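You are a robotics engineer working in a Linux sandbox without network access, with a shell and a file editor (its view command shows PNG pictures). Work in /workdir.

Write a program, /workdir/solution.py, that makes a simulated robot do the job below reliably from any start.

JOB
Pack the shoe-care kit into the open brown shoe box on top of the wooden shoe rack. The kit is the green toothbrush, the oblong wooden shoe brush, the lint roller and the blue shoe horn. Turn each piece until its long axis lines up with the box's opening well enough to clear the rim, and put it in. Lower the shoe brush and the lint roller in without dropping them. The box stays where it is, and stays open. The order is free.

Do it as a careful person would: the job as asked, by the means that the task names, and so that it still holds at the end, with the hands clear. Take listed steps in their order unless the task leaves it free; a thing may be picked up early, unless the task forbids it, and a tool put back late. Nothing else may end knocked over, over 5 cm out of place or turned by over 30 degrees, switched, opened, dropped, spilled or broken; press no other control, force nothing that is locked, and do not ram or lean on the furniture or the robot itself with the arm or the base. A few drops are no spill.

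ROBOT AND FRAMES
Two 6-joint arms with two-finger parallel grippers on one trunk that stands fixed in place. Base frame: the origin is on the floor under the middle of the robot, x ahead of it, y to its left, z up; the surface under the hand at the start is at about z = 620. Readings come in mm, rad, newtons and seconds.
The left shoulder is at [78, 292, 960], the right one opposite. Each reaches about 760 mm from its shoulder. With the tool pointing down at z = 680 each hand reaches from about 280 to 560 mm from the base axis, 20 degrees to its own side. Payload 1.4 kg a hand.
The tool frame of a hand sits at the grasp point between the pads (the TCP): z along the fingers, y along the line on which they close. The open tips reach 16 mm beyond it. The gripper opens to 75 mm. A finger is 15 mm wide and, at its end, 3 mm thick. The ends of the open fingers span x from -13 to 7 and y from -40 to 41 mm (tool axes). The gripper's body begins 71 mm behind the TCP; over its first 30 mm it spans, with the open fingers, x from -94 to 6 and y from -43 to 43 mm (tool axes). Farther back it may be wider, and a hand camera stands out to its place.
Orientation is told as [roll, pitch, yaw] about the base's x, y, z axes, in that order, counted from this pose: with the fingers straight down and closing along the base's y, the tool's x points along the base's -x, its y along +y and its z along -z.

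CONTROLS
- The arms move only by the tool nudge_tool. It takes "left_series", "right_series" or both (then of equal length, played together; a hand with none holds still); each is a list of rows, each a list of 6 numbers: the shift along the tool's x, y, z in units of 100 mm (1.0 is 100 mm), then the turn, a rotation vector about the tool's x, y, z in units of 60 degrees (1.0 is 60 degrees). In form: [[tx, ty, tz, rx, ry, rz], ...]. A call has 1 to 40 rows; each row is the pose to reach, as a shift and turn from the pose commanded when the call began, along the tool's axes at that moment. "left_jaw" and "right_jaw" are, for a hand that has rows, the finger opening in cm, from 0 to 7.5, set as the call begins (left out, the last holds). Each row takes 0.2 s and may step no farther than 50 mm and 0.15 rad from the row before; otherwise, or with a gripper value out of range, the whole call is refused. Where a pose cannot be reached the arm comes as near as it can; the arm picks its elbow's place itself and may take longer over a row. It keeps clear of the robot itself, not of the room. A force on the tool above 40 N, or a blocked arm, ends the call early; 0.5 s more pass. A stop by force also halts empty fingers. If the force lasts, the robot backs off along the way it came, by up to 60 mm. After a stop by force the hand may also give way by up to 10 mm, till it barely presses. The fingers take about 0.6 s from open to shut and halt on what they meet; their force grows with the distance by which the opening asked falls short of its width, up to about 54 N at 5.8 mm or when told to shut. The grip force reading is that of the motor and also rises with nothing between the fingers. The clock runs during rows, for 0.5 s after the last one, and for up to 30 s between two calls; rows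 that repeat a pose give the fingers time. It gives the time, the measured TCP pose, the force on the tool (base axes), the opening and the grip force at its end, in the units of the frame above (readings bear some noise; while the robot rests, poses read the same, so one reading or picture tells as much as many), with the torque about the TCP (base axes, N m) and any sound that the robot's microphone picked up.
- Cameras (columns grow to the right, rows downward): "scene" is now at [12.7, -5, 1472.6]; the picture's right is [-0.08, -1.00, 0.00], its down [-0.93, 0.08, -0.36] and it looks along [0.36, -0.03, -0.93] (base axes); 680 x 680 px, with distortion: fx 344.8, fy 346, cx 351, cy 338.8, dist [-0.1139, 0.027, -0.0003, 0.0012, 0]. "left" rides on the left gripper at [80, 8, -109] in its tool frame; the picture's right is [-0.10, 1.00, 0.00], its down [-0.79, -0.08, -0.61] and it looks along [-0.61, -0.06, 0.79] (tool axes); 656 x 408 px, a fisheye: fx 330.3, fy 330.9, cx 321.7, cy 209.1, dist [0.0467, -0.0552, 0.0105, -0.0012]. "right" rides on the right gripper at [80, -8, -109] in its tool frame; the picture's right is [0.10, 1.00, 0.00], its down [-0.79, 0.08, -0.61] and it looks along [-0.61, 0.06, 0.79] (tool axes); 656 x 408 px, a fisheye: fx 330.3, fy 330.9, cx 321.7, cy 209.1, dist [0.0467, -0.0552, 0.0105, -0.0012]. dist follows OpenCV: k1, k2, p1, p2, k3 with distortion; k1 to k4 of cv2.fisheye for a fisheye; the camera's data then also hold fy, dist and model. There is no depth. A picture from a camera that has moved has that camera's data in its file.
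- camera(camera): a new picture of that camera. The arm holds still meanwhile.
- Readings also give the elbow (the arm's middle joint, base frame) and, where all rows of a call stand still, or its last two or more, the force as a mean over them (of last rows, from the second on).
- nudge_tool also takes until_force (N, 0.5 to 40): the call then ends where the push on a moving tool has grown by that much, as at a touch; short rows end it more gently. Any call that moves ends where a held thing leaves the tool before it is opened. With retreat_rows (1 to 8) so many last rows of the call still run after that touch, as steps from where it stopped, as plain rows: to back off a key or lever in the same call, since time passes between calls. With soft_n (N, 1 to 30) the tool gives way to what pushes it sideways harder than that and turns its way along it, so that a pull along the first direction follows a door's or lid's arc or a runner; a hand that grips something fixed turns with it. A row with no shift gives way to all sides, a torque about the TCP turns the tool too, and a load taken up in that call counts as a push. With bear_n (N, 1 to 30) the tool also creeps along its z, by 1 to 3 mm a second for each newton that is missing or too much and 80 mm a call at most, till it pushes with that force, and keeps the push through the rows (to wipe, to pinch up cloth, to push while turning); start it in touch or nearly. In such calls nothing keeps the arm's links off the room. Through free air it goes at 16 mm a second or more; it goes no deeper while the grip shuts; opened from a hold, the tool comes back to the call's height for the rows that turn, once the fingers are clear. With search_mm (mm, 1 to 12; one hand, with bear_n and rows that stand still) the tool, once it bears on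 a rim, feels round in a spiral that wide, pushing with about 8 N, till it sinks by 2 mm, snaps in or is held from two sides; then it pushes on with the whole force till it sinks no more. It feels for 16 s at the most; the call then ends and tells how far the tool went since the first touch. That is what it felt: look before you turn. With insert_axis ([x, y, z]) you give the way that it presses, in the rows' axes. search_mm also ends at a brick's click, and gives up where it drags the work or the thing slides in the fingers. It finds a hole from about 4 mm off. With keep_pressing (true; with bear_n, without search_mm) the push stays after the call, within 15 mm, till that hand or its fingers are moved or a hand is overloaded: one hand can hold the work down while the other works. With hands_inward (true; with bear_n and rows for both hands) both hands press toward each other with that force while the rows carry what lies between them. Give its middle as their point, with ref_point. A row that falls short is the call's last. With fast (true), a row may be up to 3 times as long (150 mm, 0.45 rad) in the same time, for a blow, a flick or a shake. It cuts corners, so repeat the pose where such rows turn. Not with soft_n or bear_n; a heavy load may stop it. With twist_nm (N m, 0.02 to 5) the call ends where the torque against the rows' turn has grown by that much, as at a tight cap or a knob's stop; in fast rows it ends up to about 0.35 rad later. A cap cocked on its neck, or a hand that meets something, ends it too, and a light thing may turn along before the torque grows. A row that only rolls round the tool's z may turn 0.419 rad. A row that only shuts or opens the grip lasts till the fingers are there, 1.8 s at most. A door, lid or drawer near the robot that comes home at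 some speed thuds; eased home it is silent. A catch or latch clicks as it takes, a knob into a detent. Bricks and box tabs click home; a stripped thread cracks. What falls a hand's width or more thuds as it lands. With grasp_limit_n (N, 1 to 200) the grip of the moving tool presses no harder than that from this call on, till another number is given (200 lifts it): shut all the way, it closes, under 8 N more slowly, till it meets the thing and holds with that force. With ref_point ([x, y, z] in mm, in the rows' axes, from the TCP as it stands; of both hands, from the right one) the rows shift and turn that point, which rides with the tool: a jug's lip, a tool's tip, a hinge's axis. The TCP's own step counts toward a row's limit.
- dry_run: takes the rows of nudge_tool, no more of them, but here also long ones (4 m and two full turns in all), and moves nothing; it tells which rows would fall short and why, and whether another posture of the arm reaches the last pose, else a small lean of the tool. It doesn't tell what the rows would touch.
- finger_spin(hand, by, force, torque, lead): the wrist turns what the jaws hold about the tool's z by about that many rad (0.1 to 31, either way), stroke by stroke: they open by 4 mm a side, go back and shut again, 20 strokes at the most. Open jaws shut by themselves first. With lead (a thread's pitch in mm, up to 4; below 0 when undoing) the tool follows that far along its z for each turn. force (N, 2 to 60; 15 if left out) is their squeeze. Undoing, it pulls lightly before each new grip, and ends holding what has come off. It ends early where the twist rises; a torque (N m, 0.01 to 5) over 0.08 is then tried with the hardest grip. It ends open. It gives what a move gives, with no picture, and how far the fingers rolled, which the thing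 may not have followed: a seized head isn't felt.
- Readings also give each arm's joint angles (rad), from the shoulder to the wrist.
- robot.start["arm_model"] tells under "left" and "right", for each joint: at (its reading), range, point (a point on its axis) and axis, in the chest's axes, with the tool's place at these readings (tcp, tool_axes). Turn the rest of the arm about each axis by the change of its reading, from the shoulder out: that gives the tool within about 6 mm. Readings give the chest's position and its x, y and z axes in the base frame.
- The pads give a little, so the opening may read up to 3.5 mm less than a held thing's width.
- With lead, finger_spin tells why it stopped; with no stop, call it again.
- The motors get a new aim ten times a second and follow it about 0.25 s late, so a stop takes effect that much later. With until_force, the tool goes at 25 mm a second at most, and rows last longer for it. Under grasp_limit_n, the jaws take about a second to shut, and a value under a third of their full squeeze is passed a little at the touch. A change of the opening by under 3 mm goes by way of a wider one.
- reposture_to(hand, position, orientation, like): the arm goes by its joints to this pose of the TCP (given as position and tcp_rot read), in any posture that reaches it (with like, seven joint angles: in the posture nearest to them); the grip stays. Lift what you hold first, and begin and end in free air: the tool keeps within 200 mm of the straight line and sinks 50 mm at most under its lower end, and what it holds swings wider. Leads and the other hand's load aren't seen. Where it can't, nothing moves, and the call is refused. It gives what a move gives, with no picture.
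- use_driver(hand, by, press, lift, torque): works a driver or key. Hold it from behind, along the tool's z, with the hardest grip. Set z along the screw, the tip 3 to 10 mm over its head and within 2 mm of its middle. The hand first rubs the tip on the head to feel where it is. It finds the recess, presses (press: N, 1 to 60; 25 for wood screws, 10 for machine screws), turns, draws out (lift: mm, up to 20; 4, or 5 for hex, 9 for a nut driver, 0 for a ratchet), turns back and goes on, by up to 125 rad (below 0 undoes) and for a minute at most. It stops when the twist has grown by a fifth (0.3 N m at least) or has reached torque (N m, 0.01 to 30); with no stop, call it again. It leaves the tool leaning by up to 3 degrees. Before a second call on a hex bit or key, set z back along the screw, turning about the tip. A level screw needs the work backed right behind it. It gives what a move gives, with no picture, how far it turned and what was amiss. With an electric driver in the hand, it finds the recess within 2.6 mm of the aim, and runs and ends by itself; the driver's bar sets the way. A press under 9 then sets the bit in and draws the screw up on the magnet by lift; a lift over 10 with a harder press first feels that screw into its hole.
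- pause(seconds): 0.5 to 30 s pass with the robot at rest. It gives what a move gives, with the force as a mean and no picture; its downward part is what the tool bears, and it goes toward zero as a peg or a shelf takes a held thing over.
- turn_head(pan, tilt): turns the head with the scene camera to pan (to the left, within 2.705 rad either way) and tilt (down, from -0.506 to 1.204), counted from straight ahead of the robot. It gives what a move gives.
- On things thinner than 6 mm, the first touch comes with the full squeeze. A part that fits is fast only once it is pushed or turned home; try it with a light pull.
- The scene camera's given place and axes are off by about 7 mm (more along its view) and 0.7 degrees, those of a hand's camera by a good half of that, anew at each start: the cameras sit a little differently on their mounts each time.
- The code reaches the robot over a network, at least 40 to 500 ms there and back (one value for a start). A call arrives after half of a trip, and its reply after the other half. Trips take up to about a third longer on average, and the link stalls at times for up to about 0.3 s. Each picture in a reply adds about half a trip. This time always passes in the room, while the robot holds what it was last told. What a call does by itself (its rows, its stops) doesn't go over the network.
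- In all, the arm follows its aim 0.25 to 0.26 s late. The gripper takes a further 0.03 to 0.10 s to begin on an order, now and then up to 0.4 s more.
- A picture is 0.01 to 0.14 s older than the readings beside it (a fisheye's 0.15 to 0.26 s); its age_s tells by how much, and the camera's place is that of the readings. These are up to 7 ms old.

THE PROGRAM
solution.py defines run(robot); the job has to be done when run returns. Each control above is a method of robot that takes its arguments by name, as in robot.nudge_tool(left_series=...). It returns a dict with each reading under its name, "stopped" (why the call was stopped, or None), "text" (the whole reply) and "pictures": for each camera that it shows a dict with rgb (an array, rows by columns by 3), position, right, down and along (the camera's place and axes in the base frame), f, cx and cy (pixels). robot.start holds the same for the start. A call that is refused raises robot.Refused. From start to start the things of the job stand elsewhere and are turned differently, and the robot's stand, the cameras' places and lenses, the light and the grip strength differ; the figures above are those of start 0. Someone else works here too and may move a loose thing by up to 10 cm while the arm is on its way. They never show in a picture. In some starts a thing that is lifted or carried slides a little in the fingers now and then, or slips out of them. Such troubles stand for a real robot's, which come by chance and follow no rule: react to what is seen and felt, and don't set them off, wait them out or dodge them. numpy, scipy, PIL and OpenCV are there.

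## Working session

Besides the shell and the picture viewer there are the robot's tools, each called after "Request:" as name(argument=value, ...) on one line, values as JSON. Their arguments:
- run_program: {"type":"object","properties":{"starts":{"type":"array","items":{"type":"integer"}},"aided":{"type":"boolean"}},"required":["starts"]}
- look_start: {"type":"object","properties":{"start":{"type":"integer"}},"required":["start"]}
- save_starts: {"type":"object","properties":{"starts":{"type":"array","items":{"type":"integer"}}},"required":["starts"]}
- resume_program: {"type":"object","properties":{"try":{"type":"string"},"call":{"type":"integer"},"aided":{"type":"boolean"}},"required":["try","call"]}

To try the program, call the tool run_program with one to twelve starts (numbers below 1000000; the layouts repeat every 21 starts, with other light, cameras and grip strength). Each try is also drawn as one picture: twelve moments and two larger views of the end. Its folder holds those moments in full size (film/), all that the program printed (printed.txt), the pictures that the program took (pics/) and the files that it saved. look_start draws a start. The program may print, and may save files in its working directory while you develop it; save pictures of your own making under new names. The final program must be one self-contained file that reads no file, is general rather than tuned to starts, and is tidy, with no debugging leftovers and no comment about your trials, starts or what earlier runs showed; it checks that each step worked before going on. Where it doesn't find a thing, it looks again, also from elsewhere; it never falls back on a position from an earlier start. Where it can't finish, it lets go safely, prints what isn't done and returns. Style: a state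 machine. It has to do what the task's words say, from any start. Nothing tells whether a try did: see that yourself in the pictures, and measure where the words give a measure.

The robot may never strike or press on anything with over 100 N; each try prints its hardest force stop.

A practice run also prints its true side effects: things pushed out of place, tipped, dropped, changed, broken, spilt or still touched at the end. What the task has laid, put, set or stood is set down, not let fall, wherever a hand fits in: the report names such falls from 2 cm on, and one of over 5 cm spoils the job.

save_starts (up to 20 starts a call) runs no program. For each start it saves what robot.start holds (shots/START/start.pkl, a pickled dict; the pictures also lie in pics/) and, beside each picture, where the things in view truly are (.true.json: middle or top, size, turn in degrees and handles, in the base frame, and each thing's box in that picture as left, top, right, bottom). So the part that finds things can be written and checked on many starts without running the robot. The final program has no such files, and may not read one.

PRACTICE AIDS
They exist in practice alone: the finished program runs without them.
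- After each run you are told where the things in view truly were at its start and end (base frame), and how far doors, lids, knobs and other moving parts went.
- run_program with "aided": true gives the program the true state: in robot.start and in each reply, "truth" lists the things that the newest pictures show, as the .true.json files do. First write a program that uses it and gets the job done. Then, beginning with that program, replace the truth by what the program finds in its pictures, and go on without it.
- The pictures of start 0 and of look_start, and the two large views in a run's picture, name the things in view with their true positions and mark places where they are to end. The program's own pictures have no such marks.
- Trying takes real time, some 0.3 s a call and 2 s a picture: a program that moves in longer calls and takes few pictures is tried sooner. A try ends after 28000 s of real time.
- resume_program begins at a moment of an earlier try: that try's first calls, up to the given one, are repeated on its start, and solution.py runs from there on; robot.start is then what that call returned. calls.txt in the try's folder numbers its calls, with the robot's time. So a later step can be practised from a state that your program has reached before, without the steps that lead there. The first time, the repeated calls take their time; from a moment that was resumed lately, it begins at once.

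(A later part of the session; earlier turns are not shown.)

```bash
cd /workdir; ls runs | tail -8; for s in 0 2; do echo == $s; grep -v "learn\|jaw" runs/010_start$s/trace.txt | cut -c1-190; done
```

```text
008_start9
009_start1
010_start0
010_start1
010_start2
010_start3
010_start4
010_start5
== 0
[0 t0] SURVEY 
[1 t2]   move l 1 [280 410 960   0   0   0] ok err [-1.8  0.6 -2.7] lag [ 1.8 -0.6  2.7] w 75.0
[2 t4]   move r 1 [ 280 -410  960    0    0    0] ok err [-1.2  0.2  0.5] lag [ 1.2 -0.2 -0.5] w 75.0
[4 t6]   head rack [422 -15 620   0] 0.77 box [414 -55 620  -2] 0.77 truth [421.0, -67.0, 678.0] 178.0 tilt 0
[4 t6]   search shoe horn  [ 480 -274  628  -87] 0.88/1.00 truth [487.0, -281.0, 628.0] -86.0 tilt 0
[4 t6]   search toothbrush  [ 318 -330  628  107] 0.85/1.00 truth [325.0, -344.0, 628.0] 107.0 tilt 0
[4 t6]   search lint roller  [456 244 646  60] 0.82/1.00 truth [461.0, 230.0, 646.0] 60.0 tilt 0
[4 t6]   search shoe brush  [337 290 641  92] 0.73/1.00 truth [343.0, 274.0, 641.0] -89.0 tilt 0
[6 t15]   move l 1 [297 215 950   0   0   0] ok err [-1.5  0.9  1. ] lag [ 3.3 -1.5  1.7] w 75.0
[7 t15]   view l sure rack 0.76/0.68 box 0.71/0.72 [414 -55 620  -2] truth [421.0, -67.0, 678.0] 178.0 tilt 0
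[7 t15]   track lint roller True [454 243 646  60] 0.84/0.90 truth [461.0, 230.0, 646.0] 60.0 tilt 0
[7 t15]   track shoe brush True [336 288 641  91] 0.76/1.00 truth [343.0, 274.0, 641.0] -89.0 tilt 0
[9 t18]   move l 2 [280 410 960   0   0   0] ok err [ 0.1 -4.1  0.9] lag [3.2 2.5 0.9] w 75.0
[10 t20]   move r 1 [ 297 -245  950    0    0    0] ok err [-0.5 -3.  -3.7] lag [1.7 2.8 3.2] w 75.0
[11 t20]   view r sure rack 0.76/0.72 box 0.79/0.86 [413 -55 620  -2] truth [421.0, -67.0, 678.0] 178.0 tilt 0
[11 t20]   track shoe horn True [ 478 -273  628  -86] 0.93/0.93 truth [487.0, -281.0, 628.0] -86.0 tilt 0
[11 t20]   track toothbrush True [ 316 -330  628  108] 0.86/1.00 truth [325.0, -344.0, 628.0] 107.0 tilt 0
[11 t20] CHOOSE 
[11 t20] APPROACH shoe horn r lane 0 strain 0.29 grip [-8. -5. -9. 11.] spot [ 22.  29. -16.   7.   1.]
[13 t26]   move r 1 [ 473 -274  792    9   -4   95] ok err [0.8 3.4 6.5] lag [ 1.  -0.5 -3.2] w 75.0
[14 t26]   view r sure rack 0.87/0.19 box 0.82/0.37 [412 -55 620  -2] truth [421.0, -67.0, 678.0] 178.0 tilt 0
[14 t26]   track shoe horn True [ 477 -274  628  -86] 0.92/0.71 truth [487.0, -281.0, 628.0] -86.0 tilt 0
[14 t26] DESCEND shoe horn r lane 0 strain 0.27 grip [-8. -4. -9. 12.] spot [ 27.  32. -15.  10.  -0.]
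[16 t29]   move r 1 [ 473 -274  792    9   -4   94] ok err [0.5 0.4 2. ] lag [ 0.4 -1.  -5.2] w 62.9
[17 t34]   move r 1 [ 473 -274  683    9   -4   94] ok err [-0.   0.9 -2.8] lag [ 0.4 -1.9 -2.5] w 62.9
[18 t34]   view r sure rack 0.86/0.17 box 0.83/0.10 [412 -55 620  -2] truth [421.0, -67.0, 678.0] 178.0 tilt 0
[18 t34]   track shoe horn True [ 477 -274  628  -86] 0.92/0.82 truth [487.0, -281.0, 628.0] -86.0 tilt 0
[19 t36]   move r 1 [ 473 -274  678    9   -4   94] ok err [2.2 0.5 1.2] lag [-1.8 -2.3 -3.6] w 62.9
[20 t38]   move r 1 [ 475 -270  648    9   -4   94] ok err [-1.5 -3.8  0.6] lag [-0.2  1.4 -4.3] w 62.9
[21 t38]   view r sure rack 0.79/0.14 box 0.79/0.07 [412 -54 620  -2] truth [421.0, -67.0, 678.0] 178.0 tilt 0
[21 t38]   track shoe horn True [ 478 -276  628  -86] 0.83/0.85 truth [487.0, -281.0, 628.0] -86.0 tilt 0
[23 t41]   touch [ 476 -270  638    9   -4   94] height 2.1 err [-2.  -2.7  2.1] press 9.2 w 63.2
[23 t41] GRIP 
[24 t42] LIFT 
[25 t45]   move r 1 [ 449 -273  794    8   -1   93] ok err [ -4.   1. -12.] lag [3.8 0.4 7.7] w 39.7
[26 t45]   view r sure rack 0.86/0.19 box 0.69/0.43 [412 -54 620  -2] truth [421.0, -67.0, 678.0] 178.0 tilt 0
[26 t45]   held shoe horn  change [-7.1  0.3  3.4] [ 0.   1.5 -0.4] 0.89/0.48 [ 444 -268  771  -87] truth [455.0, -280.0, 770.0] -87.0 tilt 2
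[26 t45] CARRY 
[27 t50]   move r 2 [415 -28 795   4 -12 -22] ok err [ 5.3 -1.4 11.8] lag [-1.6  1.8 -4. ] w 39.7
[28 t50]   view r sure rack 0.77/0.34 box 0.51/0.46 [412 -54 620  -2] truth [421.0, -67.0, 678.0] 178.0 tilt 0
[28 t50]   held shoe horn  change [ 1.  -0.1 -2. ] [0.  1.2 0.3] 0.89/0.46 [427 -29 797 159] truth [437.0, -44.0, 793.0] 160.0 tilt 13
[28 t50] LOWER shoe horn r lane 0 strain 0.26 grip [-8. -4. -9. 12.] spot [  6.  27. -20.   9.   0.]
[29 t52]   move r 1 [416 -27 793   4 -14 -22] ok err [0.  1.9 0.5] lag [-1.6 -0.1 -4.5] w 39.7
[30 t56]   move r 1 [416 -27 691   4 -14 -22] ok err [-2.6 -0.6 -1.1] lag [ 1.   0.5 -3.5] w 39.7
[31 t56]   view r sure rack 0.76/0.09 box 0.62/0.15 [412 -54 620  -2] truth [421.0, -67.0, 678.0] 178.0 tilt 0
[31 t56]   held shoe horn  change [-0.3 -0.1  0.2] [-0.   0.1  0.1] 0.86/0.46 [416 -28 680 159] truth [426.0, -42.0, 678.0] 159.0 tilt 11
[32 t58]   move r 1 [416 -27 683   4 -14 -22] ok err [-0.2  0.4  0.3] lag [ 1.2  0.1 -3.8] w 39.7
[34 t62]   touch [416 -27 641   4 -14 -22] height 4.0 err [3.  1.8 4. ] press 11.0 w 39.7
[34 t62] RELEASE shoe horn r lane 0 strain 0.26 grip [-8. -4. -9. 12.] spot [  6.  27. -20.   9.   0.]
[37 t65]   move r 1 [419 -23 663   5 -15 -22] ok err [ -2.4  -1.1 -11.3] lag [3.6 1.2 7.6] w 53.6
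[38 t68]   move r 1 [417 -24 802   5 -14 -22] ok err [ 0.6 -0.2  0.7] lag [2.9 1.4 6.8] w 53.6
[38 t68] CONFIRM 
[40 t69]   view r sure rack 0.76/0.31 box 0.59/0.42 [411 -54 620  -2] truth [421.0, -68.0, 678.0] 178.0 tilt 0
[40 t69]   track shoe horn True [421 -21 633 159] 0.91/0.69 truth [434.0, -37.0, 632.0] 159.0 tilt 0
[40 t69] CHOOSE 
[40 t69] APPROACH toothbrush r lane 0 strain 0.20 grip [-28.  -0.   2.  11.] spot [-35. -39.  14.  -8.  -0.]
[42 t74]   move r 1 [ 325 -358  792    2    1  -72] ok err [5.  0.2 6.7] lag [-2.   1.3  0. ] w 74.7
[43 t74]   view r sure rack 0.83/0.31 box 0.72/0.06 [411 -54 620  -2] truth [421.0, -68.0, 678.0] 178.0 tilt 0
[43 t74]   track toothbrush True [ 314 -329  628  107] 0.87/0.74 truth [325.0, -344.0, 628.0] 107.0 tilt 0
[43 t74] DESCEND toothbrush r lane 0 strain 0.19 grip [-31.  -0.   2.  12.] spot [-35. -41.  12.  -5.   0.]
[45 t77]   move r 1 [ 324 -360  792    2    1  -73] ok err [1.2 1.9 2.3] lag [-3.2 -0.5 -2.3] w 38.8
[46 t82]   move r 1 [ 324 -360  681    2    1  -73] ok err [-0.1  0.1 -0.4] lag [-3.1 -0.7 -2. ] w 38.8
[47 t82]   view r sure rack 0.82/0.23 box 0.00/0.00 [411 -54 620  -2] truth [421.0, -68.0, 678.0] 178.0 tilt 0
[47 t82]   track toothbrush False [ 314 -329  628  107] 0.12/0.72 truth [357.0, -287.0, 628.0] 113.0 tilt 0
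[47 t82]   search toothbrush  [ 346 -273  628  114] 0.89/0.56 truth [357.0, -287.0, 628.0] 113.0 tilt 0
[47 t82] BACK_OFF 
[49 t86]   move r 1 [ 324 -359  696    2    1  -73] ok err [-0.5 -0.5 -5.3] lag [-2.7 -0.1  3.4] w 38.8
[50 t88]   move r 1 [ 324 -360  802    2    1  -73] ok err [-5.6  2.2  1.1] lag [ 2.8 -2.3  2.3] w 38.8
[52 t89]   view r sure rack 0.85/0.31 box 0.69/0.05 [411 -54 620  -2] truth [421.0, -68.0, 678.0] 178.0 tilt 0
[52 t89]   track toothbrush True [ 347 -272  628  113] 0.88/0.57 truth [357.0, -287.0, 628.0] 113.0 tilt 0
[52 t89] CHOOSE 
[52 t89] APPROACH toothbrush r lane 0 strain 0.18 grip [-24.   1.   2.  13.] spot [-21. -42.   9.  -8.  -1.]
[54 t93]   move r 1 [ 356 -296  792    2    0  -67] ok err [ 2.8 -1.6  5.1] lag [ 0.1 -0.7 -2.7] w 74.7
[55 t93]   view r sure rack 0.85/0.27 box 0.73/0.23 [411 -52 620  -2] truth [421.0, -68.0, 678.0] 178.0 tilt 0
[55 t93]   track toothbrush True [ 347 -272  628  113] 0.89/0.72 truth [357.0, -287.0, 628.0] 113.0 tilt 0
[55 t93] DESCEND toothbrush r lane 0 strain 0.17 grip [-31.   1.   1.  13.] spot [-30. -44.  12.  -7.  -0.]
[57 t96]   move r 1 [ 359 -302  792    1    0  -67] ok err [0.5 0.8 1.2] lag [-0.3 -1.5 -3.9] w 39.7
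[58 t101]   move r 1 [ 359 -302  681    1    0  -67] ok err [-0.8 -0.5 -2. ] lag [ 0.5 -0.9 -1.9] w 39.7
[59 t101]   view r sure rack 0.84/0.22 box 0.77/0.09 [411 -53 620  -2] truth [421.0, -68.0, 678.0] 178.0 tilt 0
[59 t101]   track toothbrush True [ 346 -273  628  113] 0.90/0.72 truth [357.0, -287.0, 628.0] 113.0 tilt 0
[60 t102]   move r 1 [ 358 -302  676    1    0  -67] ok err [0.2 0.6 1. ] lag [ 0.3 -1.5 -2.9] w 39.7
[61 t105]   move r 1 [ 358 -302  646    1    0  -67] ok err [ 0.2 -0.7 -0.1] lag [ 0.1 -0.9 -2.8] w 39.7
[62 t105]   view r sure rack 0.83/0.17 box 0.00/0.00 [411 -53 620  -2] truth [421.0, -68.0, 678.0] 178.0 tilt 0
[62 t105]   track toothbrush True [ 346 -273  628  113] 0.89/0.71 truth [357.0, -287.0, 628.0] 113.0 tilt 0
[64 t107]   touch [ 358 -302  636    1    0  -67] height 1.8 err [ 1.4 -0.3  1.8] press 8.8 w 39.4
[64 t107] GRIP 
[65 t108] LIFT 
[66 t112]   move r 1 [ 361 -303  793    1    0  -67] ok err [-2.2  1.2 -6.5] lag [ 2.3 -2.1  3.8] w 14.3
[67 t112]   view r sure rack 0.81/0.29 box 0.74/0.22 [411 -53 620  -2] truth [421.0, -68.0, 678.0] 178.0 tilt 0
[67 t112]   held toothbrush  change [-0.5 -0.4  2.5] [ 0.  -1.2 -0.5] 0.84/0.41 [ 345 -272  776  113] truth [355.0, -286.0, 777.0] 114.0 tilt 4
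[67 t112] CARRY 
[68 t116]   move r 2 [410 -90 794  -8   1   8] ok err [ 2.7 -1.1  5.8] lag [-0.5 -1.  -2.1] w 14.3
[69 t116]   view r sure rack 0.78/0.40 box 0.66/0.42 [411 -52 620  -2] truth [421.0, -68.0, 678.0] 178.0 tilt 0
[69 t116]   held toothbrush  change [ 0.1  0.1 -0.3] [ 0.  0. -0.] 0.87/0.39 [ 381  -97  790 -172] truth [392.0, -112.0, 790.0] -172.0 tilt 4
[69 t116] LOWER toothbrush r lane 0 strain 0.16 grip [-31.   1.   1.  13.] spot [-32. -45.  10.  -8.   0.]
[70 t117]   move r 1 [410 -90 794  -8   1   8] ok err [-0.2 -0.1  0.8] lag [-0.2 -0.9 -2.8] w 14.3
[71 t122]   move r 1 [410 -90 690  -8   1   8] ok err [-2.3 -0.8  1. ] lag [ 2.1 -0.1 -3.8] w 14.3
[72 t122]   view r sure rack 0.76/0.22 box 0.61/0.15 [411 -52 620  -2] truth [421.0, -68.0, 678.0] 178.0 tilt 0
[72 t122]   held toothbrush  change [-0.2  0.1  0.4] [-0.   0.1  0.1] 0.86/0.41 [ 376  -98  682 -171] truth [386.0, -113.0, 682.0] -171.0 tilt 5
[74 t125]   move r 1 [410 -90 683  -8   1   8] ok err [ 0.9  0.1 -1.3] lag [-3.9 -1.8 -4.1] w 14.3
[75 t127]    STOP stopped in row 6 (right hand): the force on the tool changed by as much as was asked; the commanded pose now lies on the row's line, as far along as t [[-0.3, 0.1, -0.6], [
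[76 t129]    STOP stopped in row 3 (right hand): the force on the tool changed by as much as was asked; the commanded pose now lies on the row's line, as far along as t [[0.4, 0.8, -0.4], [3
[76 t129]   touch [410 -90 641  -8   1   8] height 3.6 err [-3.6 -1.9  3.6] press -3.4 w 14.3
[76 t129] RELEASE toothbrush r lane 0 strain 0.16 grip [-31.   1.   1.  13.] spot [-32. -45.  10.  -8.   0.]
[79 t132]   move r 1 [406 -91 661 -10   2   8] ok err [-7.1 -5.7 -9.3] lag [3.3 3.8 5.3] w 28.2
[80 t135]   move r 1 [398 -97 802 -11   4   8] ok err [ 3.2  2.4 -3.3] lag [0.1 1.5 8.7] w 28.2
[80 t135] CONFIRM 
[82 t136]   view r sure rack 0.73/0.32 box 0.70/0.41 [411 -50 620  -2] truth [419.0, -65.0, 678.0] 178.0 tilt 0
[82 t136]   track toothbrush True [ 370  -99  636 -172] 0.91/0.77 truth [380.0, -114.0, 632.0] -172.0 tilt 0
[82 t136] CHOOSE 
[82 t136] APPROACH lint roller l lane 1 strain 0.47 grip [-69.   3.   2.  12.] spot [-7. 28.  5.  3.  2.]
[84 t144]   move r 1 [ 280 -410  960    0    0    0] ok err [-0.7  1.9  4.8] lag [ 0.8 -0.5  3.8] w 75.0
[85 t147]   move l 1 [422 184 792   0   4  60] ok err [1.2 3.8 1.8] lag [ 2.1 -1.2 -0.9] w 75.0
[86 t147]   view l sure rack 0.68/0.32 box 0.73/0.21 [411 -52 620  -2] truth [419.0, -65.0, 678.0] 178.0 tilt 0
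[86 t147]   track lint roller True [452 245 646  60] 0.77/1.00 truth [461.0, 230.0, 646.0] 60.0 tilt 0
[86 t147] DESCEND lint roller l lane 1 strain 0.47 grip [-64.   0.   1.  13.] spot [-7. 28.  3.  2.  2.]
[89 t151]   move l 1 [421 190 792  -1   1  60] ok err [ 2.5 -0.9  0.7] lag [0.9 0.1 5.8] w 54.9
[90 t156]   move l 1 [421 190 692  -1   1  60] ok err [3.9 0.  9.5] lag [-3.1  0.1 -3.5] w 54.9
[91 t156]   view l sure rack 0.66/0.26 box 0.80/0.09 [411 -51 620  -2] truth [419.0, -65.0, 678.0] 178.0 tilt 0
[91 t156]   track lint roller True [452 245 646  60] 0.73/0.86 truth [461.0, 230.0, 646.0] 60.0 tilt 0
[92 t157]   move l 1 [421 190 687  -1   1  60] ok err [-1.9  0.3 -1.1] lag [-1.3 -0.2 -2.5] w 54.9
[93 t160]   move l 1 [421 189 647  -1   1  60] ok err [-1.2  0.3 -0.4] lag [-0.1 -0.5 -2.1] w 54.9
[94 t160]   view l sure rack 0.71/0.20 box 0.75/0.05 [411 -52 620  -2] truth [419.0, -65.0, 678.0] 178.0 tilt 0
[94 t160]   track lint roller True [451 242 646  59] 0.49/0.48 truth [461.0, 230.0, 646.0] 60.0 tilt 0
[94 t160] GRIP 
[95 t162] LIFT 
[96 t165]   move l 1 [421 189 804  -1   1  60] ok err [ -6.3  -0.  -12.5] lag [ 6.2 -0.5 10.2] w 29.1
[97 t165]   view l sure rack 0.66/0.30 box 0.75/0.21 [411 -52 620  -2] truth [419.0, -65.0, 678.0] 178.0 tilt 0
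[97 t165]   held lint roller  change [ 2.7  0.2 -2.1] [-0.   3.2 -0. ] 0.72/0.21 [444 241 792  60] truth [456.0, 231.0, 790.0] 61.0 tilt 2
[97 t165] CARRY 
[98 t168]   move l 1 [348 -19 808   2   1  -2] ok err [ 2.5 -1.8  9.5] lag [3.7 1.2 0.9] w 29.1
[99 t168]   view l sure rack 0.81/0.56 box 0.63/0.43 [412 -51 620  -2] truth [419.0, -65.0, 678.0] 178.0 tilt 0
[99 t168]   held lint roller  change [ 1.7  0.3 -0.2] [-0.   2.  -0.1] 0.82/0.19 [406 -24 817  -1] truth [423.0, -39.0, 816.0] -1.0 tilt 1
[99 t168] LOWER lint roller l lane 1 strain 0.56 grip [-64.   0.   1.  13.] spot [11. 34.  1.  1.  3.]
[100 t170]   move l 1 [368 -18 805   1  -1  -1] ok err [-3.7  1.4 -1.4] lag [ 7.4 -0.2  2.2] w 29.1
[101 t175]   move l 1 [368 -18 701   1  -1  -1] ok err [ 2.1 -1.2  2.1] lag [5.2 1.  0.2] w 29.1
[102 t175]   view l sure rack 0.81/0.22 box 0.62/0.20 [412 -51 620  -2] truth [419.0, -65.0, 678.0] 178.0 tilt 0
[102 t175]   held lint roller  change [-1.3 -0.3 -3. ] [ 0.  -2.7  0.3] 0.79/0.19 [428 -20 709  -1] truth [442.0, -35.0, 705.0] -1.0 tilt 2
[103 t176]   move l 1 [370 -20 689   0   0  -2] ok err [ 0.6  2.  -0.9] lag [ 4.7 -1.   1.2] w 29.1
[107 t182]   touch [370 -20 647   0   0  -2] height 0.0 err [ 6.1 -4.   0. ] press 14.9 w 29.1
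[107 t182] RELEASE lint roller l lane 1 strain 0.48 grip [-64.   0.   1.  13.] spot [14. 30.  0. -0.  2.]
[110 t186]   move l 1 [379 -26 665  -1   0  -2] ok err [ -2.9   2.5 -13.1] lag [ 7.6 -3.5 12. ] w 43.1
[111 t188]   move l 1 [376 -23 802   0   0  -2] ok err [ 4.1 -2.2  1.6] lag [ 3.6 -1.3 10.5] w 43.1
[111 t188] CONFIRM 
[113 t189]   view l sure rack 0.85/0.46 box 0.62/0.44 [410 -51 620  -2] truth [419.0, -65.0, 678.0] 178.0 tilt 0
[113 t189]   track lint roller False [436 -27 653  -2] 0.11/1.00 truth [454.0, 1.0, 650.0] -2.0 tilt 90
[113 t189]   search lint roller inside [443  16 652  -3] 0.46/0.90 truth [454.0, 1.0, 650.0] -2.0 tilt 90
[113 t189] CHOOSE 
[113 t189] SEARCH 
[114 t194]   move l 2 [280 410 960   0   0   0] ok err [-0.1 -3.3  3.5] lag [3.6 2.  6.9] w 75.0
[116 t195]   head rack [422 -15 620   0] 0.81 box [413 -51 620  -2] 0.74 truth [419.0, -65.0, 678.0] 178.0 tilt 0
[116 t195]   search lint roller inside [449  14 649  -1] 0.63/1.00 truth [454.0, 1.0, 650.0] -2.0 tilt 90
[116 t195]   search lint roller  [447 364 646  11] 0.37/0.87 truth [454.0, 1.0, 650.0] -2.0 tilt 90
[117 t199]   move l 2 [297 215 950   0   0   0] ok err [-0.9  0.3  5.6] lag [4.5 1.7 1.3] w 75.0
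[118 t199]   view l sure rack 0.78/0.66 box 0.68/0.74 [412 -50 620  -2] truth [419.0, -65.0, 678.0] 178.0 tilt 0
< truncated lines 166-249 >
... 620  90] truth [430.0, 20.0, 678.0] -90.0 tilt 0
[11 t20]   track shoe horn True [ 308 -285  628  108] 0.92/1.00 truth [310.0, -281.0, 628.0] 108.0 tilt 0
[11 t20]   track toothbrush True [ 517 -317  628   37] 0.84/0.78 truth [517.0, -310.0, 628.0] 37.0 tilt 0
[11 t20] CHOOSE 
[11 t20] APPROACH shoe horn r lane 0 strain 0.23 grip [-26.   1.   2.  11.] spot [-35. -33.  16. -10.  -1.]
[13 t27]   move r 1 [ 316 -312  792    2    0  -72] ok err [4.7 1.8 2.3] lag [-2.2 -0.  -2.7] w 74.9
[14 t27]   view r sure rack 0.73/0.30 box 0.78/0.14 [429  13 620  90] truth [430.0, 20.0, 678.0] -90.0 tilt 0
[14 t27]   track shoe horn True [ 306 -285  628  108] 0.92/0.75 truth [310.0, -281.0, 628.0] 108.0 tilt 0
[14 t27] DESCEND shoe horn r lane 0 strain 0.22 grip [-25.   0.  -1.  12.] spot [-36. -33.  16.  -7.  -0.]
[16 t31]   move r 1 [ 314 -308  792   -1    0  -72] ok err [-2.6  0.3 -3.2] lag [ 0.4 -0.3  0.5] w 67.1
[17 t36]   move r 1 [ 314 -308  681   -1    0  -72] ok err [-0.8  0.7  2.4] lag [ 1.2 -1.  -1.9] w 67.1
[18 t36]   view r sure rack 0.67/0.22 box 0.00/0.00 [429  13 620  90] truth [430.0, 20.0, 678.0] -90.0 tilt 0
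[18 t36]   track shoe horn True [ 306 -285  628  108] 0.92/0.77 truth [310.0, -281.0, 628.0] 108.0 tilt 0
[19 t38]   move r 1 [ 314 -308  676   -1    0  -72] ok err [-0.3  0.6  0.4] lag [ 1.4 -1.6 -2.3] w 67.1
[20 t40]   move r 1 [ 314 -309  646   -1    0  -72] ok err [ 0.8 -0.6 -0.3] lag [ 0.7 -1.  -2. ] w 67.1
[21 t40]   view r sure rack 0.63/0.17 box 0.00/0.00 [429  13 620  90] truth [430.0, 20.0, 678.0] -90.0 tilt 0
[21 t40]   track shoe horn True [ 306 -285  628  108] 0.92/0.76 truth [310.0, -281.0, 628.0] 108.0 tilt 0
[23 t44]   touch [ 313 -309  636   -1    0  -72] height 0.9 err [0.5 0.6 0.9] press 7.9 w 66.8
[23 t44] GRIP 
[24 t46] LIFT 
[25 t50]   move r 1 [ 317 -307  793    0    0  -72] ok err [-2.2 -0.8 -5.5] lag [ 2.8 -0.2  3.4] w 45.8
[26 t50]   view r sure rack 0.62/0.31 box 0.78/0.09 [429  13 620  90] truth [430.0, 20.0, 678.0] -90.0 tilt 0
[26 t50]   held shoe horn  change [-1.  -0.9  2. ] [ 0.   0.3 -1. ] 0.89/0.49 [ 306 -286  779  110] truth [309.0, -281.0, 778.0] 110.0 tilt 1
[26 t50] CARRY 
[28 t58]   move r 3 [454   0 795   3  -7 106] ok err [ 3.  -0.4  6.3] lag [-0.2  0.2 -2.8] w 45.5
[29 t58]   view r sure rack 0.87/0.15 box 0.72/0.39 [427  14 620  90] truth [430.0, 20.0, 678.0] -90.0 tilt 0
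[29 t58]   held shoe horn  change [ 0.9 -0.1  0.3] [ 0.  -0.6  0.1] 0.91/0.48 [466 -27 789 -74] truth [468.0, -19.0, 787.0] -74.0 tilt 7
[29 t58] LOWER shoe horn r lane 0 strain 0.22 grip [-25.   0.  -1.  12.] spot [-37. -34.  16.  -7.   0.]
[30 t60]   move r 1 [452   1 795   2  -7 106] ok err [1.1 1.3 0.3] lag [-1.3 -1.1 -3.2] w 45.5
[31 t66]   move r 1 [452   1 691   2  -7 106] ok err [-1.7 -0.5  1.5] lag [ 0.4 -0.6 -4.6] w 45.5
[32 t66]   view r sure rack 0.00/0.00 box 0.69/0.18 [427  14 620  90] truth [430.0, 20.0, 678.0] -90.0 tilt 0
[32 t66]   held shoe horn  change [ 1.   0.1 -0.2] [ 0.  -0.4  0.1] 0.89/0.48 [459 -24 682 -73] truth [461.0, -15.0, 680.0] -73.0 tilt 8
[33 t68]   move r 1 [453   2 683   2  -8 105] ok err [ 0.1 -0.3 -0.7] lag [ 0.4 -0.3 -4. ] w 45.5
[35 t72]   touch [453   2 641   2  -8 105] height 3.7 err [2.2 2.  3.7] press 10.7 w 45.5
[35 t72] RELEASE shoe horn r lane 0 strain 0.22 grip [-25.   0.  -1.  12.] spot [-37. -35.  15.  -8.   0.]
[38 t77]   move r 1 [456   6 664   2  -9 105] ok err [ -2.2  -3.4 -12.3] lag [2.5 3.1 8.4] w 59.5
[39 t80]   move r 1 [454   2 802   1  -8 104] ok err [ 0.8 -0.4 -1.4] lag [1.8 3.5 9.7] w 59.5
[39 t80] CONFIRM 
[41 t81]   view r sure rack 0.85/0.11 box 0.70/0.35 [426  15 620  90] truth [429.0, 20.0, 678.0] -90.0 tilt 0
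[41 t81]   track shoe horn True [466 -21 633 -75] 0.91/0.78 truth [468.0, -12.0, 632.0] -74.0 tilt 0
[41 t81] CHOOSE 
[41 t81] APPROACH toothbrush r lane 0 strain 0.42 grip [-30.  -5. -19.  12.] spot [37. 32.  8.  8.  3.]
[43 t88]   move r 1 [ 474 -343  792    8  -18   38] ok err [0.3 2.3 9.1] lag [1.4 1.2 0.6] w 74.6
[44 t88]   view r sure rack 0.73/0.44 box 0.79/0.73 [427  14 620  90] truth [429.0, 20.0, 678.0] -90.0 tilt 0
[44 t88]   track toothbrush True [ 515 -317  628   37] 0.87/0.77 truth [517.0, -310.0, 628.0] 37.0 tilt 0
[44 t88] DESCEND toothbrush r lane 0 strain 0.39 grip [-34.  -5. -17.  12.] spot [37. 32. 15.  8.  2.]
[46 t91]   move r 1 [ 471 -344  792    6  -17   38] ok err [1.1 2.2 4.3] lag [ 0.3 -1.  -3.7] w 39.5
[47 t97]   move r 1 [ 471 -344  680    6  -17   38] ok err [-1.8  0.3 -0.1] lag [ 2.  -1.3 -3.5] w 39.5
[48 t97]   view r sure rack 0.57/0.14 box 0.84/0.31 [427  14 620  90] truth [429.0, 20.0, 678.0] -90.0 tilt 0
[48 t97]   track toothbrush True [ 515 -317  628   37] 0.85/1.00 truth [517.0, -310.0, 628.0] 37.0 tilt 0
[49 t99]   move r 1 [ 473 -343  676    6  -17   38] ok err [ 0.7 -0.3  0.1] lag [ 1.3 -0.9 -3.6] w 39.5
[50 t102]   move r 1 [ 481 -340  647    6  -17   38] ok err [ 0.8 -2.1 -0.3] lag [ 0.5  1.1 -3.4] w 39.5
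[51 t102]   view r sure rack 0.52/0.13 box 0.87/0.14 [427  14 620  90] truth [429.0, 20.0, 678.0] -90.0 tilt 0
[51 t102]   track toothbrush True [ 515 -317  628   37] 0.84/1.00 truth [517.0, -310.0, 628.0] 37.0 tilt 0
[53 t105]   touch [ 484 -338  638    6  -17   38] height 1.9 err [ 0.  -1.8  1.9] press 8.9 w 39.8
[53 t105] GRIP 
[54 t107] LIFT 
[55 t110]   move r 1 [ 460 -336  795    7  -16   37] ok err [-2.3  1.  -8.6] lag [2.8 0.1 5.3] w 14.0
[56 t110]   view r sure rack 0.71/0.50 box 0.80/0.82 [427  14 620  89] truth [429.0, 20.0, 678.0] -90.0 tilt 0
[56 t110]   held toothbrush  change [ 5.2  0.6 -2.5] [-0.   3.3 -0.9] 0.69/0.74 [ 484 -314  778   37] truth [491.0, -305.0, 774.0] 37.0 tilt 13
[56 t110] CARRY 
[57 t116]   move r 2 [408  21 791  17  13 107] ok err [ 5.8 -1.   8.8] lag [-3.   1.1 -3.7] w 14.0
[58 t116]   view r sure rack 0.85/0.16 box 0.71/0.50 [426  16 620  90] truth [429.0, 20.0, 678.0] -90.0 tilt 0
[58 t116]   held toothbrush  change [ 0.4  0.1 -1.9] [-0.  -0.6 -0.1] 0.82/0.73 [406  49 795 109] truth [406.0, 62.0, 788.0] 108.0 tilt 23
[58 t116] LOWER toothbrush r lane 0 strain 0.24 grip [-34.  -5. -17.  12.] spot [38. 33. 18.  6.  0.]
[61 t120]   move r 1 [405  23 789  17  12 107] ok err [-0.9 -0.2 -1.7] lag [0.7 3.3 9.4] w 14.0
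[63 t127]   move r 1 [405  23 688  17  12 107] ok err [-0.9 -0.1 -1. ] lag [ 0.4  0.7 -3.2] w 14.0
[64 t127]   view r sure rack 0.00/0.00 box 0.67/0.15 [427  16 620  90] truth [429.0, 20.0, 678.0] -90.0 tilt 0
[64 t127]   held toothbrush  change [-0.4 -0.1  0.5] [-0.  -0.2  0.3] 0.88/0.73 [393  55 681 108] truth [393.0, 67.0, 676.0] 108.0 tilt 23
[65 t129]   move r 1 [404  23 680  17  12 107] ok err [1.3 2.  0.7] lag [-0.9 -1.3 -3.9] w 14.0
[67 t134]   touch [404  23 638  17  12 107] height 5.2 err [-0.2 -0.5  5.2] press 12.2 w 14.0
[67 t134] RELEASE toothbrush r lane 0 strain 0.23 grip [-34.  -5. -17.  12.] spot [38. 34. 18.  7.  0.]
[70 t138]   move r 1 [406  18 661  16  13 106] ok err [ -5.5  -2.3 -13.2] lag [4.6 1.  9.4] w 28.1
[71 t141]   move r 1 [401  16 802  15  14 106] ok err [ 0.7 -0.7  0.1] lag [3.9 1.7 9.2] w 28.1
[71 t141] CONFIRM 
[73 t142]   view r sure rack 0.81/0.25 box 0.72/0.56 [428  16 620  90] truth [431.0, 20.0, 678.0] -90.0 tilt 0
[73 t142]   track toothbrush True [390  57 636 106] 0.77/0.78 truth [392.0, 66.0, 632.0] 107.0 tilt 0
[73 t142] CHOOSE 
[73 t142] APPROACH lint roller l lane 1 strain 0.22 grip [-51.   3.   0.  11.] spot [-13.  31.  -4.  -8.   1.]
[75 t154]   move r 1 [ 280 -410  960    0    0    0] ok err [3.7 2.9 5.4] lag [ 0.2 -1.3  3.9] w 74.6
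[76 t158]   move l 1 [458 351 792   0  -3 -89] ok err [-1.1  2.7  1.1] lag [ 2.5 -1.4 -2.1] w 74.9
[77 t158]   view l sure rack 0.72/0.32 box 0.66/0.18 [428  14 620  90] truth [431.0, 20.0, 678.0] -90.0 tilt 0
[77 t158]   track lint roller True [461 298 646 -90] 0.83/1.00 truth [463.0, 305.0, 646.0] -90.0 tilt 0
[77 t158] DESCEND lint roller l lane 1 strain 0.21 grip [-50.   1.  -1.  12.] spot [-13.  31.  -5.  -8.   1.]
[79 t162]   move l 1 [460 348 792  -1  -1 -90] ok err [2.8 0.4 0.5] lag [-0.3 -1.8 -2.5] w 52.0
[80 t167]   move l 1 [460 348 692  -1  -1 -90] ok err [ 0.6 -0.6  1.9] lag [-0.9 -1.2 -4.4] w 52.0
[81 t167]   view l sure rack 0.69/0.32 box 0.26/0.06 [428  14 620  90] truth [431.0, 20.0, 678.0] -90.0 tilt 0
[81 t167]   track lint roller True [461 297 646 -91] 0.66/0.83 truth [463.0, 305.0, 646.0] -90.0 tilt 0
[82 t169]   move l 1 [461 347 687  -1  -1 -91] ok err [-1.9 -0.5 -1.3] lag [ 1.  -0.7 -3.2] w 52.0
[83 t172]   move l 1 [461 347 647  -1  -1 -91] ok err [ 0.7 -0.  -0.1] lag [ 0.3 -0.7 -3. ] w 52.0
[84 t172]   view l sure rack 0.62/0.29 box 0.00/0.00 [428  14 620  90] truth [431.0, 20.0, 678.0] -90.0 tilt 0
[84 t172]   track lint roller True [461 301 646 -90] 0.60/0.52 truth [463.0, 305.0, 646.0] -90.0 tilt 0
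[84 t172] GRIP 
[85 t174] LIFT 
[86 t178]   move l 1 [462 367 804   0  -1 -91] ok err [ -5.7  -2.5 -12.7] lag [6.1 1.8 9.6] w 28.1
[87 t178]   view l sure rack 0.72/0.38 box 0.10/0.04 [428  14 620  90] truth [431.0, 20.0, 678.0] -90.0 tilt 0
[87 t178]   held lint roller  change [ 1.  -0.2 -1.6] [-0.   3.4  0.2] 0.77/0.22 [456 318 792 -91] truth [459.0, 320.0, 789.0] -91.0 tilt 2
[87 t178] CARRY 
[88 t183]   move l 1 [401  44 804  -2   7 -94] ok err [6.6 5.1 9.8] lag [-0.5 -3.2 -0.1] w 28.1
[89 t183]   view l sure rack 0.87/0.19 box 0.62/0.43 [428  14 620  90] truth [431.0, 20.0, 678.0] -90.0 tilt 0
[89 t183]   held lint roller  change [ 1.   0.1 -0.3] [0.  1.9 0.2] 0.84/0.22 [407   6 814 -95] truth [410.0, 10.0, 810.0] -94.0 tilt 7
[89 t183] LOWER lint roller l lane 1 strain 0.24 grip [-50.   1.  -1.  12.] spot [-15.  32.  -6.  -8.   2.]
[90 t185]   move l 1 [401  43 803  -3   9 -96] ok err [ 0.2 -0.6  0.8] lag [-0.7 -2.6 -0.9] w 28.1
[91 t190]   move l 1 [401  43 699  -3   9 -96] ok err [-0.6 -0.5  1.5] lag [-0.1 -2.2 -2.3] w 28.1
[92 t190]   view l sure rack 0.00/0.00 box 0.65/0.18 [428  14 620  90] truth [431.0, 20.0, 678.0] -90.0 tilt 0
[92 t190]   held lint roller  change [-0.7  0.4 -0.1] [-0.  -1.3 -0.5] 0.79/0.21 [396  -2 702 -96] truth [398.0, 3.0, 699.0] -95.0 tilt 9
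[93 t192]   move l 1 [402  44 692  -2   9 -96] ok err [-3.1  0.1 -1.8] lag [ 3.  -2.3 -0.6] w 28.1
[95 t197]   touch [402  44 650  -2   9 -96] height 0.3 err [ 1.4 -3.   0.3] press 7.3 w 28.1
[95 t197] RELEASE lint roller l lane 1 strain 0.23 grip [-50.   1.  -1.  12.] spot [-15.  31.  -6.  -8.   2.]
[98 t202]   move l 1 [409  38 668  -2   8 -96] ok err [-3.  1. -9.] lag [ 6.1 -3.3  8.3] w 42.1
[99 t204]   move l 1 [406  39 802  -2   9 -96] ok err [ 3.6 -1.8  0.3] lag [ 2.5 -1.5  8. ] w 42.1
[99 t204] CONFIRM 
[101 t206]   view l sure rack 0.86/0.14 box 0.67/0.49 [429  13 620  90] truth [431.0, 20.0, 678.0] -90.0 tilt 0
[101 t206]   track lint roller True [399  -1 657 -96] 0.73/0.94 truth [401.0, 0.0, 650.0] -96.0 tilt 10
[101 t206] CHOOSE 
[101 t206] APPROACH shoe brush l lane 0 strain 0.50 grip [ 17.  -2. -12.  10.] spot [ -7. -31.   2.  11.   1.]
[103 t214]   move l 1 [313 337 792  -3 -12  -6] ok err [ 2.2 -1.1  6.9] lag [ 0.3 -0.4  1.1] w 74.9
[104 t214]   view l sure rack 0.81/0.40 box 0.75/0.64 [430  13 620  90] truth [431.0, 20.0, 678.0] -90.0 tilt 0
[104 t214]   track shoe brush True [341 331 641 173] 0.81/0.73 truth [341.0, 338.0, 641.0] -7.0 tilt 0
[104 t214] DESCEND shoe brush l lane 0 strain 0.50 grip [ 16.  -0. -12.  10.] spot [ -7. -30.   2.  10.   0.]
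[106 t217]   move l 1 [315 335 792  -2 -12  -7] ok err [ 0.9 -0.6  2.7] lag [-0.7  0.2 -1.6] w 71.0
[107 t222]   move l 1 [315 335 696  -2 -12  -7] ok err [-1.1 -0.7 -0.1] lag [ 0.4  0.9 -1.5] w 71.0
[108 t222]   view l sure rack 0.77/0.28 box 0.82/0.35 [431  13 620  90] truth [431.0, 20.0, 678.0] -90.0 tilt 0
[108 t222]   track shoe brush True [342 332 641 173] 0.82/1.00 truth [341.0, 338.0, 641.0] -7.0 tilt 0
[109 t224]   move l 1 [317 335 691  -2 -12  -7] ok err [ 0.1 -0.3 -0.5] lag [ 0.3  1.1 -1. ] w 71.0
[110 t227]   move l 1 [325 334 652  -2 -12  -7] ok err [-0.5  0.4  0.7] lag [ 0.8  0.7 -1.7] w 71.0
[111 t227]   view l sure rack 0.69/0.16 box 0.84/0.23 [432  13 620  90] truth [431.0, 20.0, 678.0] -90.0 tilt 0
[111 t227]   track shoe brush True [342 332 641 173] 0.81/0.95 truth [341.0, 338.0, 641.0] -7.0 tilt 0
[111 t227] GRIP 
[112 t230] LIFT 
[113 t233]   move l 1 [327 335 809  -2 -12  -7] ok err [-3.6 -0.5 -7.1] lag [4.4 1.3 5.3] w 48.9
[114 t233]   view l sure rack 0.64/0.31 box 0.76/0.66 [431  13 620  90] truth [431.0, 20.0, 678.0] -90.0 tilt 0
[114 t233]   held shoe brush  change [-0.   0.1  0.5] [-0.   0.3 -0.1] 0.79/0.70 [337 333 790 173] truth [337.0, 338.0, 789.0] -7.0 tilt 1
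[114 t233] CARRY 
[115 t238]   move l 1 [456  22 813 -12  -8 -91] ok err [2.6 4.3 5.1] lag [ 1.8 -3.   0.3] w 48.9
[116 t238]   view l sure rack 0.58/0.18 box 0.60/0.45 [430  13 620  90] truth [431.0, 20.0, 678.0] -90.0 tilt 0
[116 t238]   held shoe brush  change [-0.  -0.4  0. ] [ 0.  -0.9  0.2] 0.80/0.70 [460  11 806  91] truth [461.0, 17.0, 802.0] -89.0 tilt 9
[116 t238] LOWER shoe brush l lane 0 strain 0.50 grip [ 16.  -0. -12.  10.] spot [ -6. -28.   1.   9.   0.]
[117 t241]   move l 1 [456  22 812 -12  -9 -91] ok err [1.6 0.5 0.1] lag [ 0.2 -3.5  0.2] w 48.9
[118 t246]   move l 1 [456  22 708 -12  -9 -91] ok err [ 0.1 -0.8  3.6] lag [-0.  -2.6 -3.4] w 48.9
[119 t246]   view l sure rack 0.00/0.00 box 0.61/0.18 [430  13 620  90] truth [431.0, 20.0, 678.0] -90.0 tilt 0
[119 t246]   held shoe brush  change [ 0.8  0.4 -2.6] [-0.   0.6 -0.2] 0.84/0.65 [458   7 702  90] truth [459.0, 13.0, 696.0] -90.0 tilt 9
[120 t248]   move l 1 [457  21 698 -12  -8 -91] ok err [-1.9 -0.4 -1.5] lag [ 1.8 -2.3 -1.8] w 48.9
[122 t252]   touch [457  21 656 -12  -8 -91] height 16.8 err [15.7 -9.5 16.8] press 23.6 w 48.9
[122 t252] RELEASE shoe brush l lane 0 strain 0.50 grip [ 16.  -0. -12.  10.] spot [ -6. -28.   1.   8.   0.]
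[125 t257]   move l 1 [473  13 690 -14 -11 -91] ok err [ 0.8 -1.  -9.2] lag [ 1.1 -1.3  7.4] w 62.9
[126 t260]   move l 1 [473  12 802 -14 -11 -91] ok err [-1.8  1.5 -2.2] lag [ 2.9 -2.9  9.6] w 62.9
[126 t260] CONFIRM 
[128 t261]   view l sure rack 0.88/0.29 box 0.72/0.51 [430  13 620  90] truth [431.0, 20.0, 678.0] -90.0 tilt 0
[128 t261]   track shoe brush True [460  -7 651  89] 0.63/0.74 truth [494.0, 2.0, 652.0] -90.0 tilt 20
[128 t261] CHOOSE 
[128 t261] INSPECT 
[129 t267]   move l 1 [280 410 960   0   0   0] ok err [ 1.2 -5.   5.5] lag [1.6 2.1 3.9] w 74.9
[131 t268]   head rack [430  13 620   0] 0.81 box [430  15 620  89] 0.73 truth [431.0, 20.0, 678.0] -90.0 tilt 0
[131 t268]   search shoe horn  [ 295 -362  628  -90] 0.06/1.00 truth [476.0, -12.0, 633.0] -77.0 tilt 20
[131 t268]   search toothbrush  [ 294 -366  628   90] 0.11/1.00 truth [396.0, 67.0, 632.0] 110.0 tilt 11
[131 t268]   search lint roller  [470 394 646  19] 0.35/1.00 truth [401.0, 0.0, 650.0] -96.0 tilt 10
[131 t268]   search shoe brush  [285   5 641  90] 0.46/1.00 truth [494.0, 2.0, 652.0] -90.0 tilt 20
[131 t268] The kit is packed.
[131 t268] surv choo | horn OK |brush OK |oller OK |brush OK insp calls 131 t 268.0 real 443
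```

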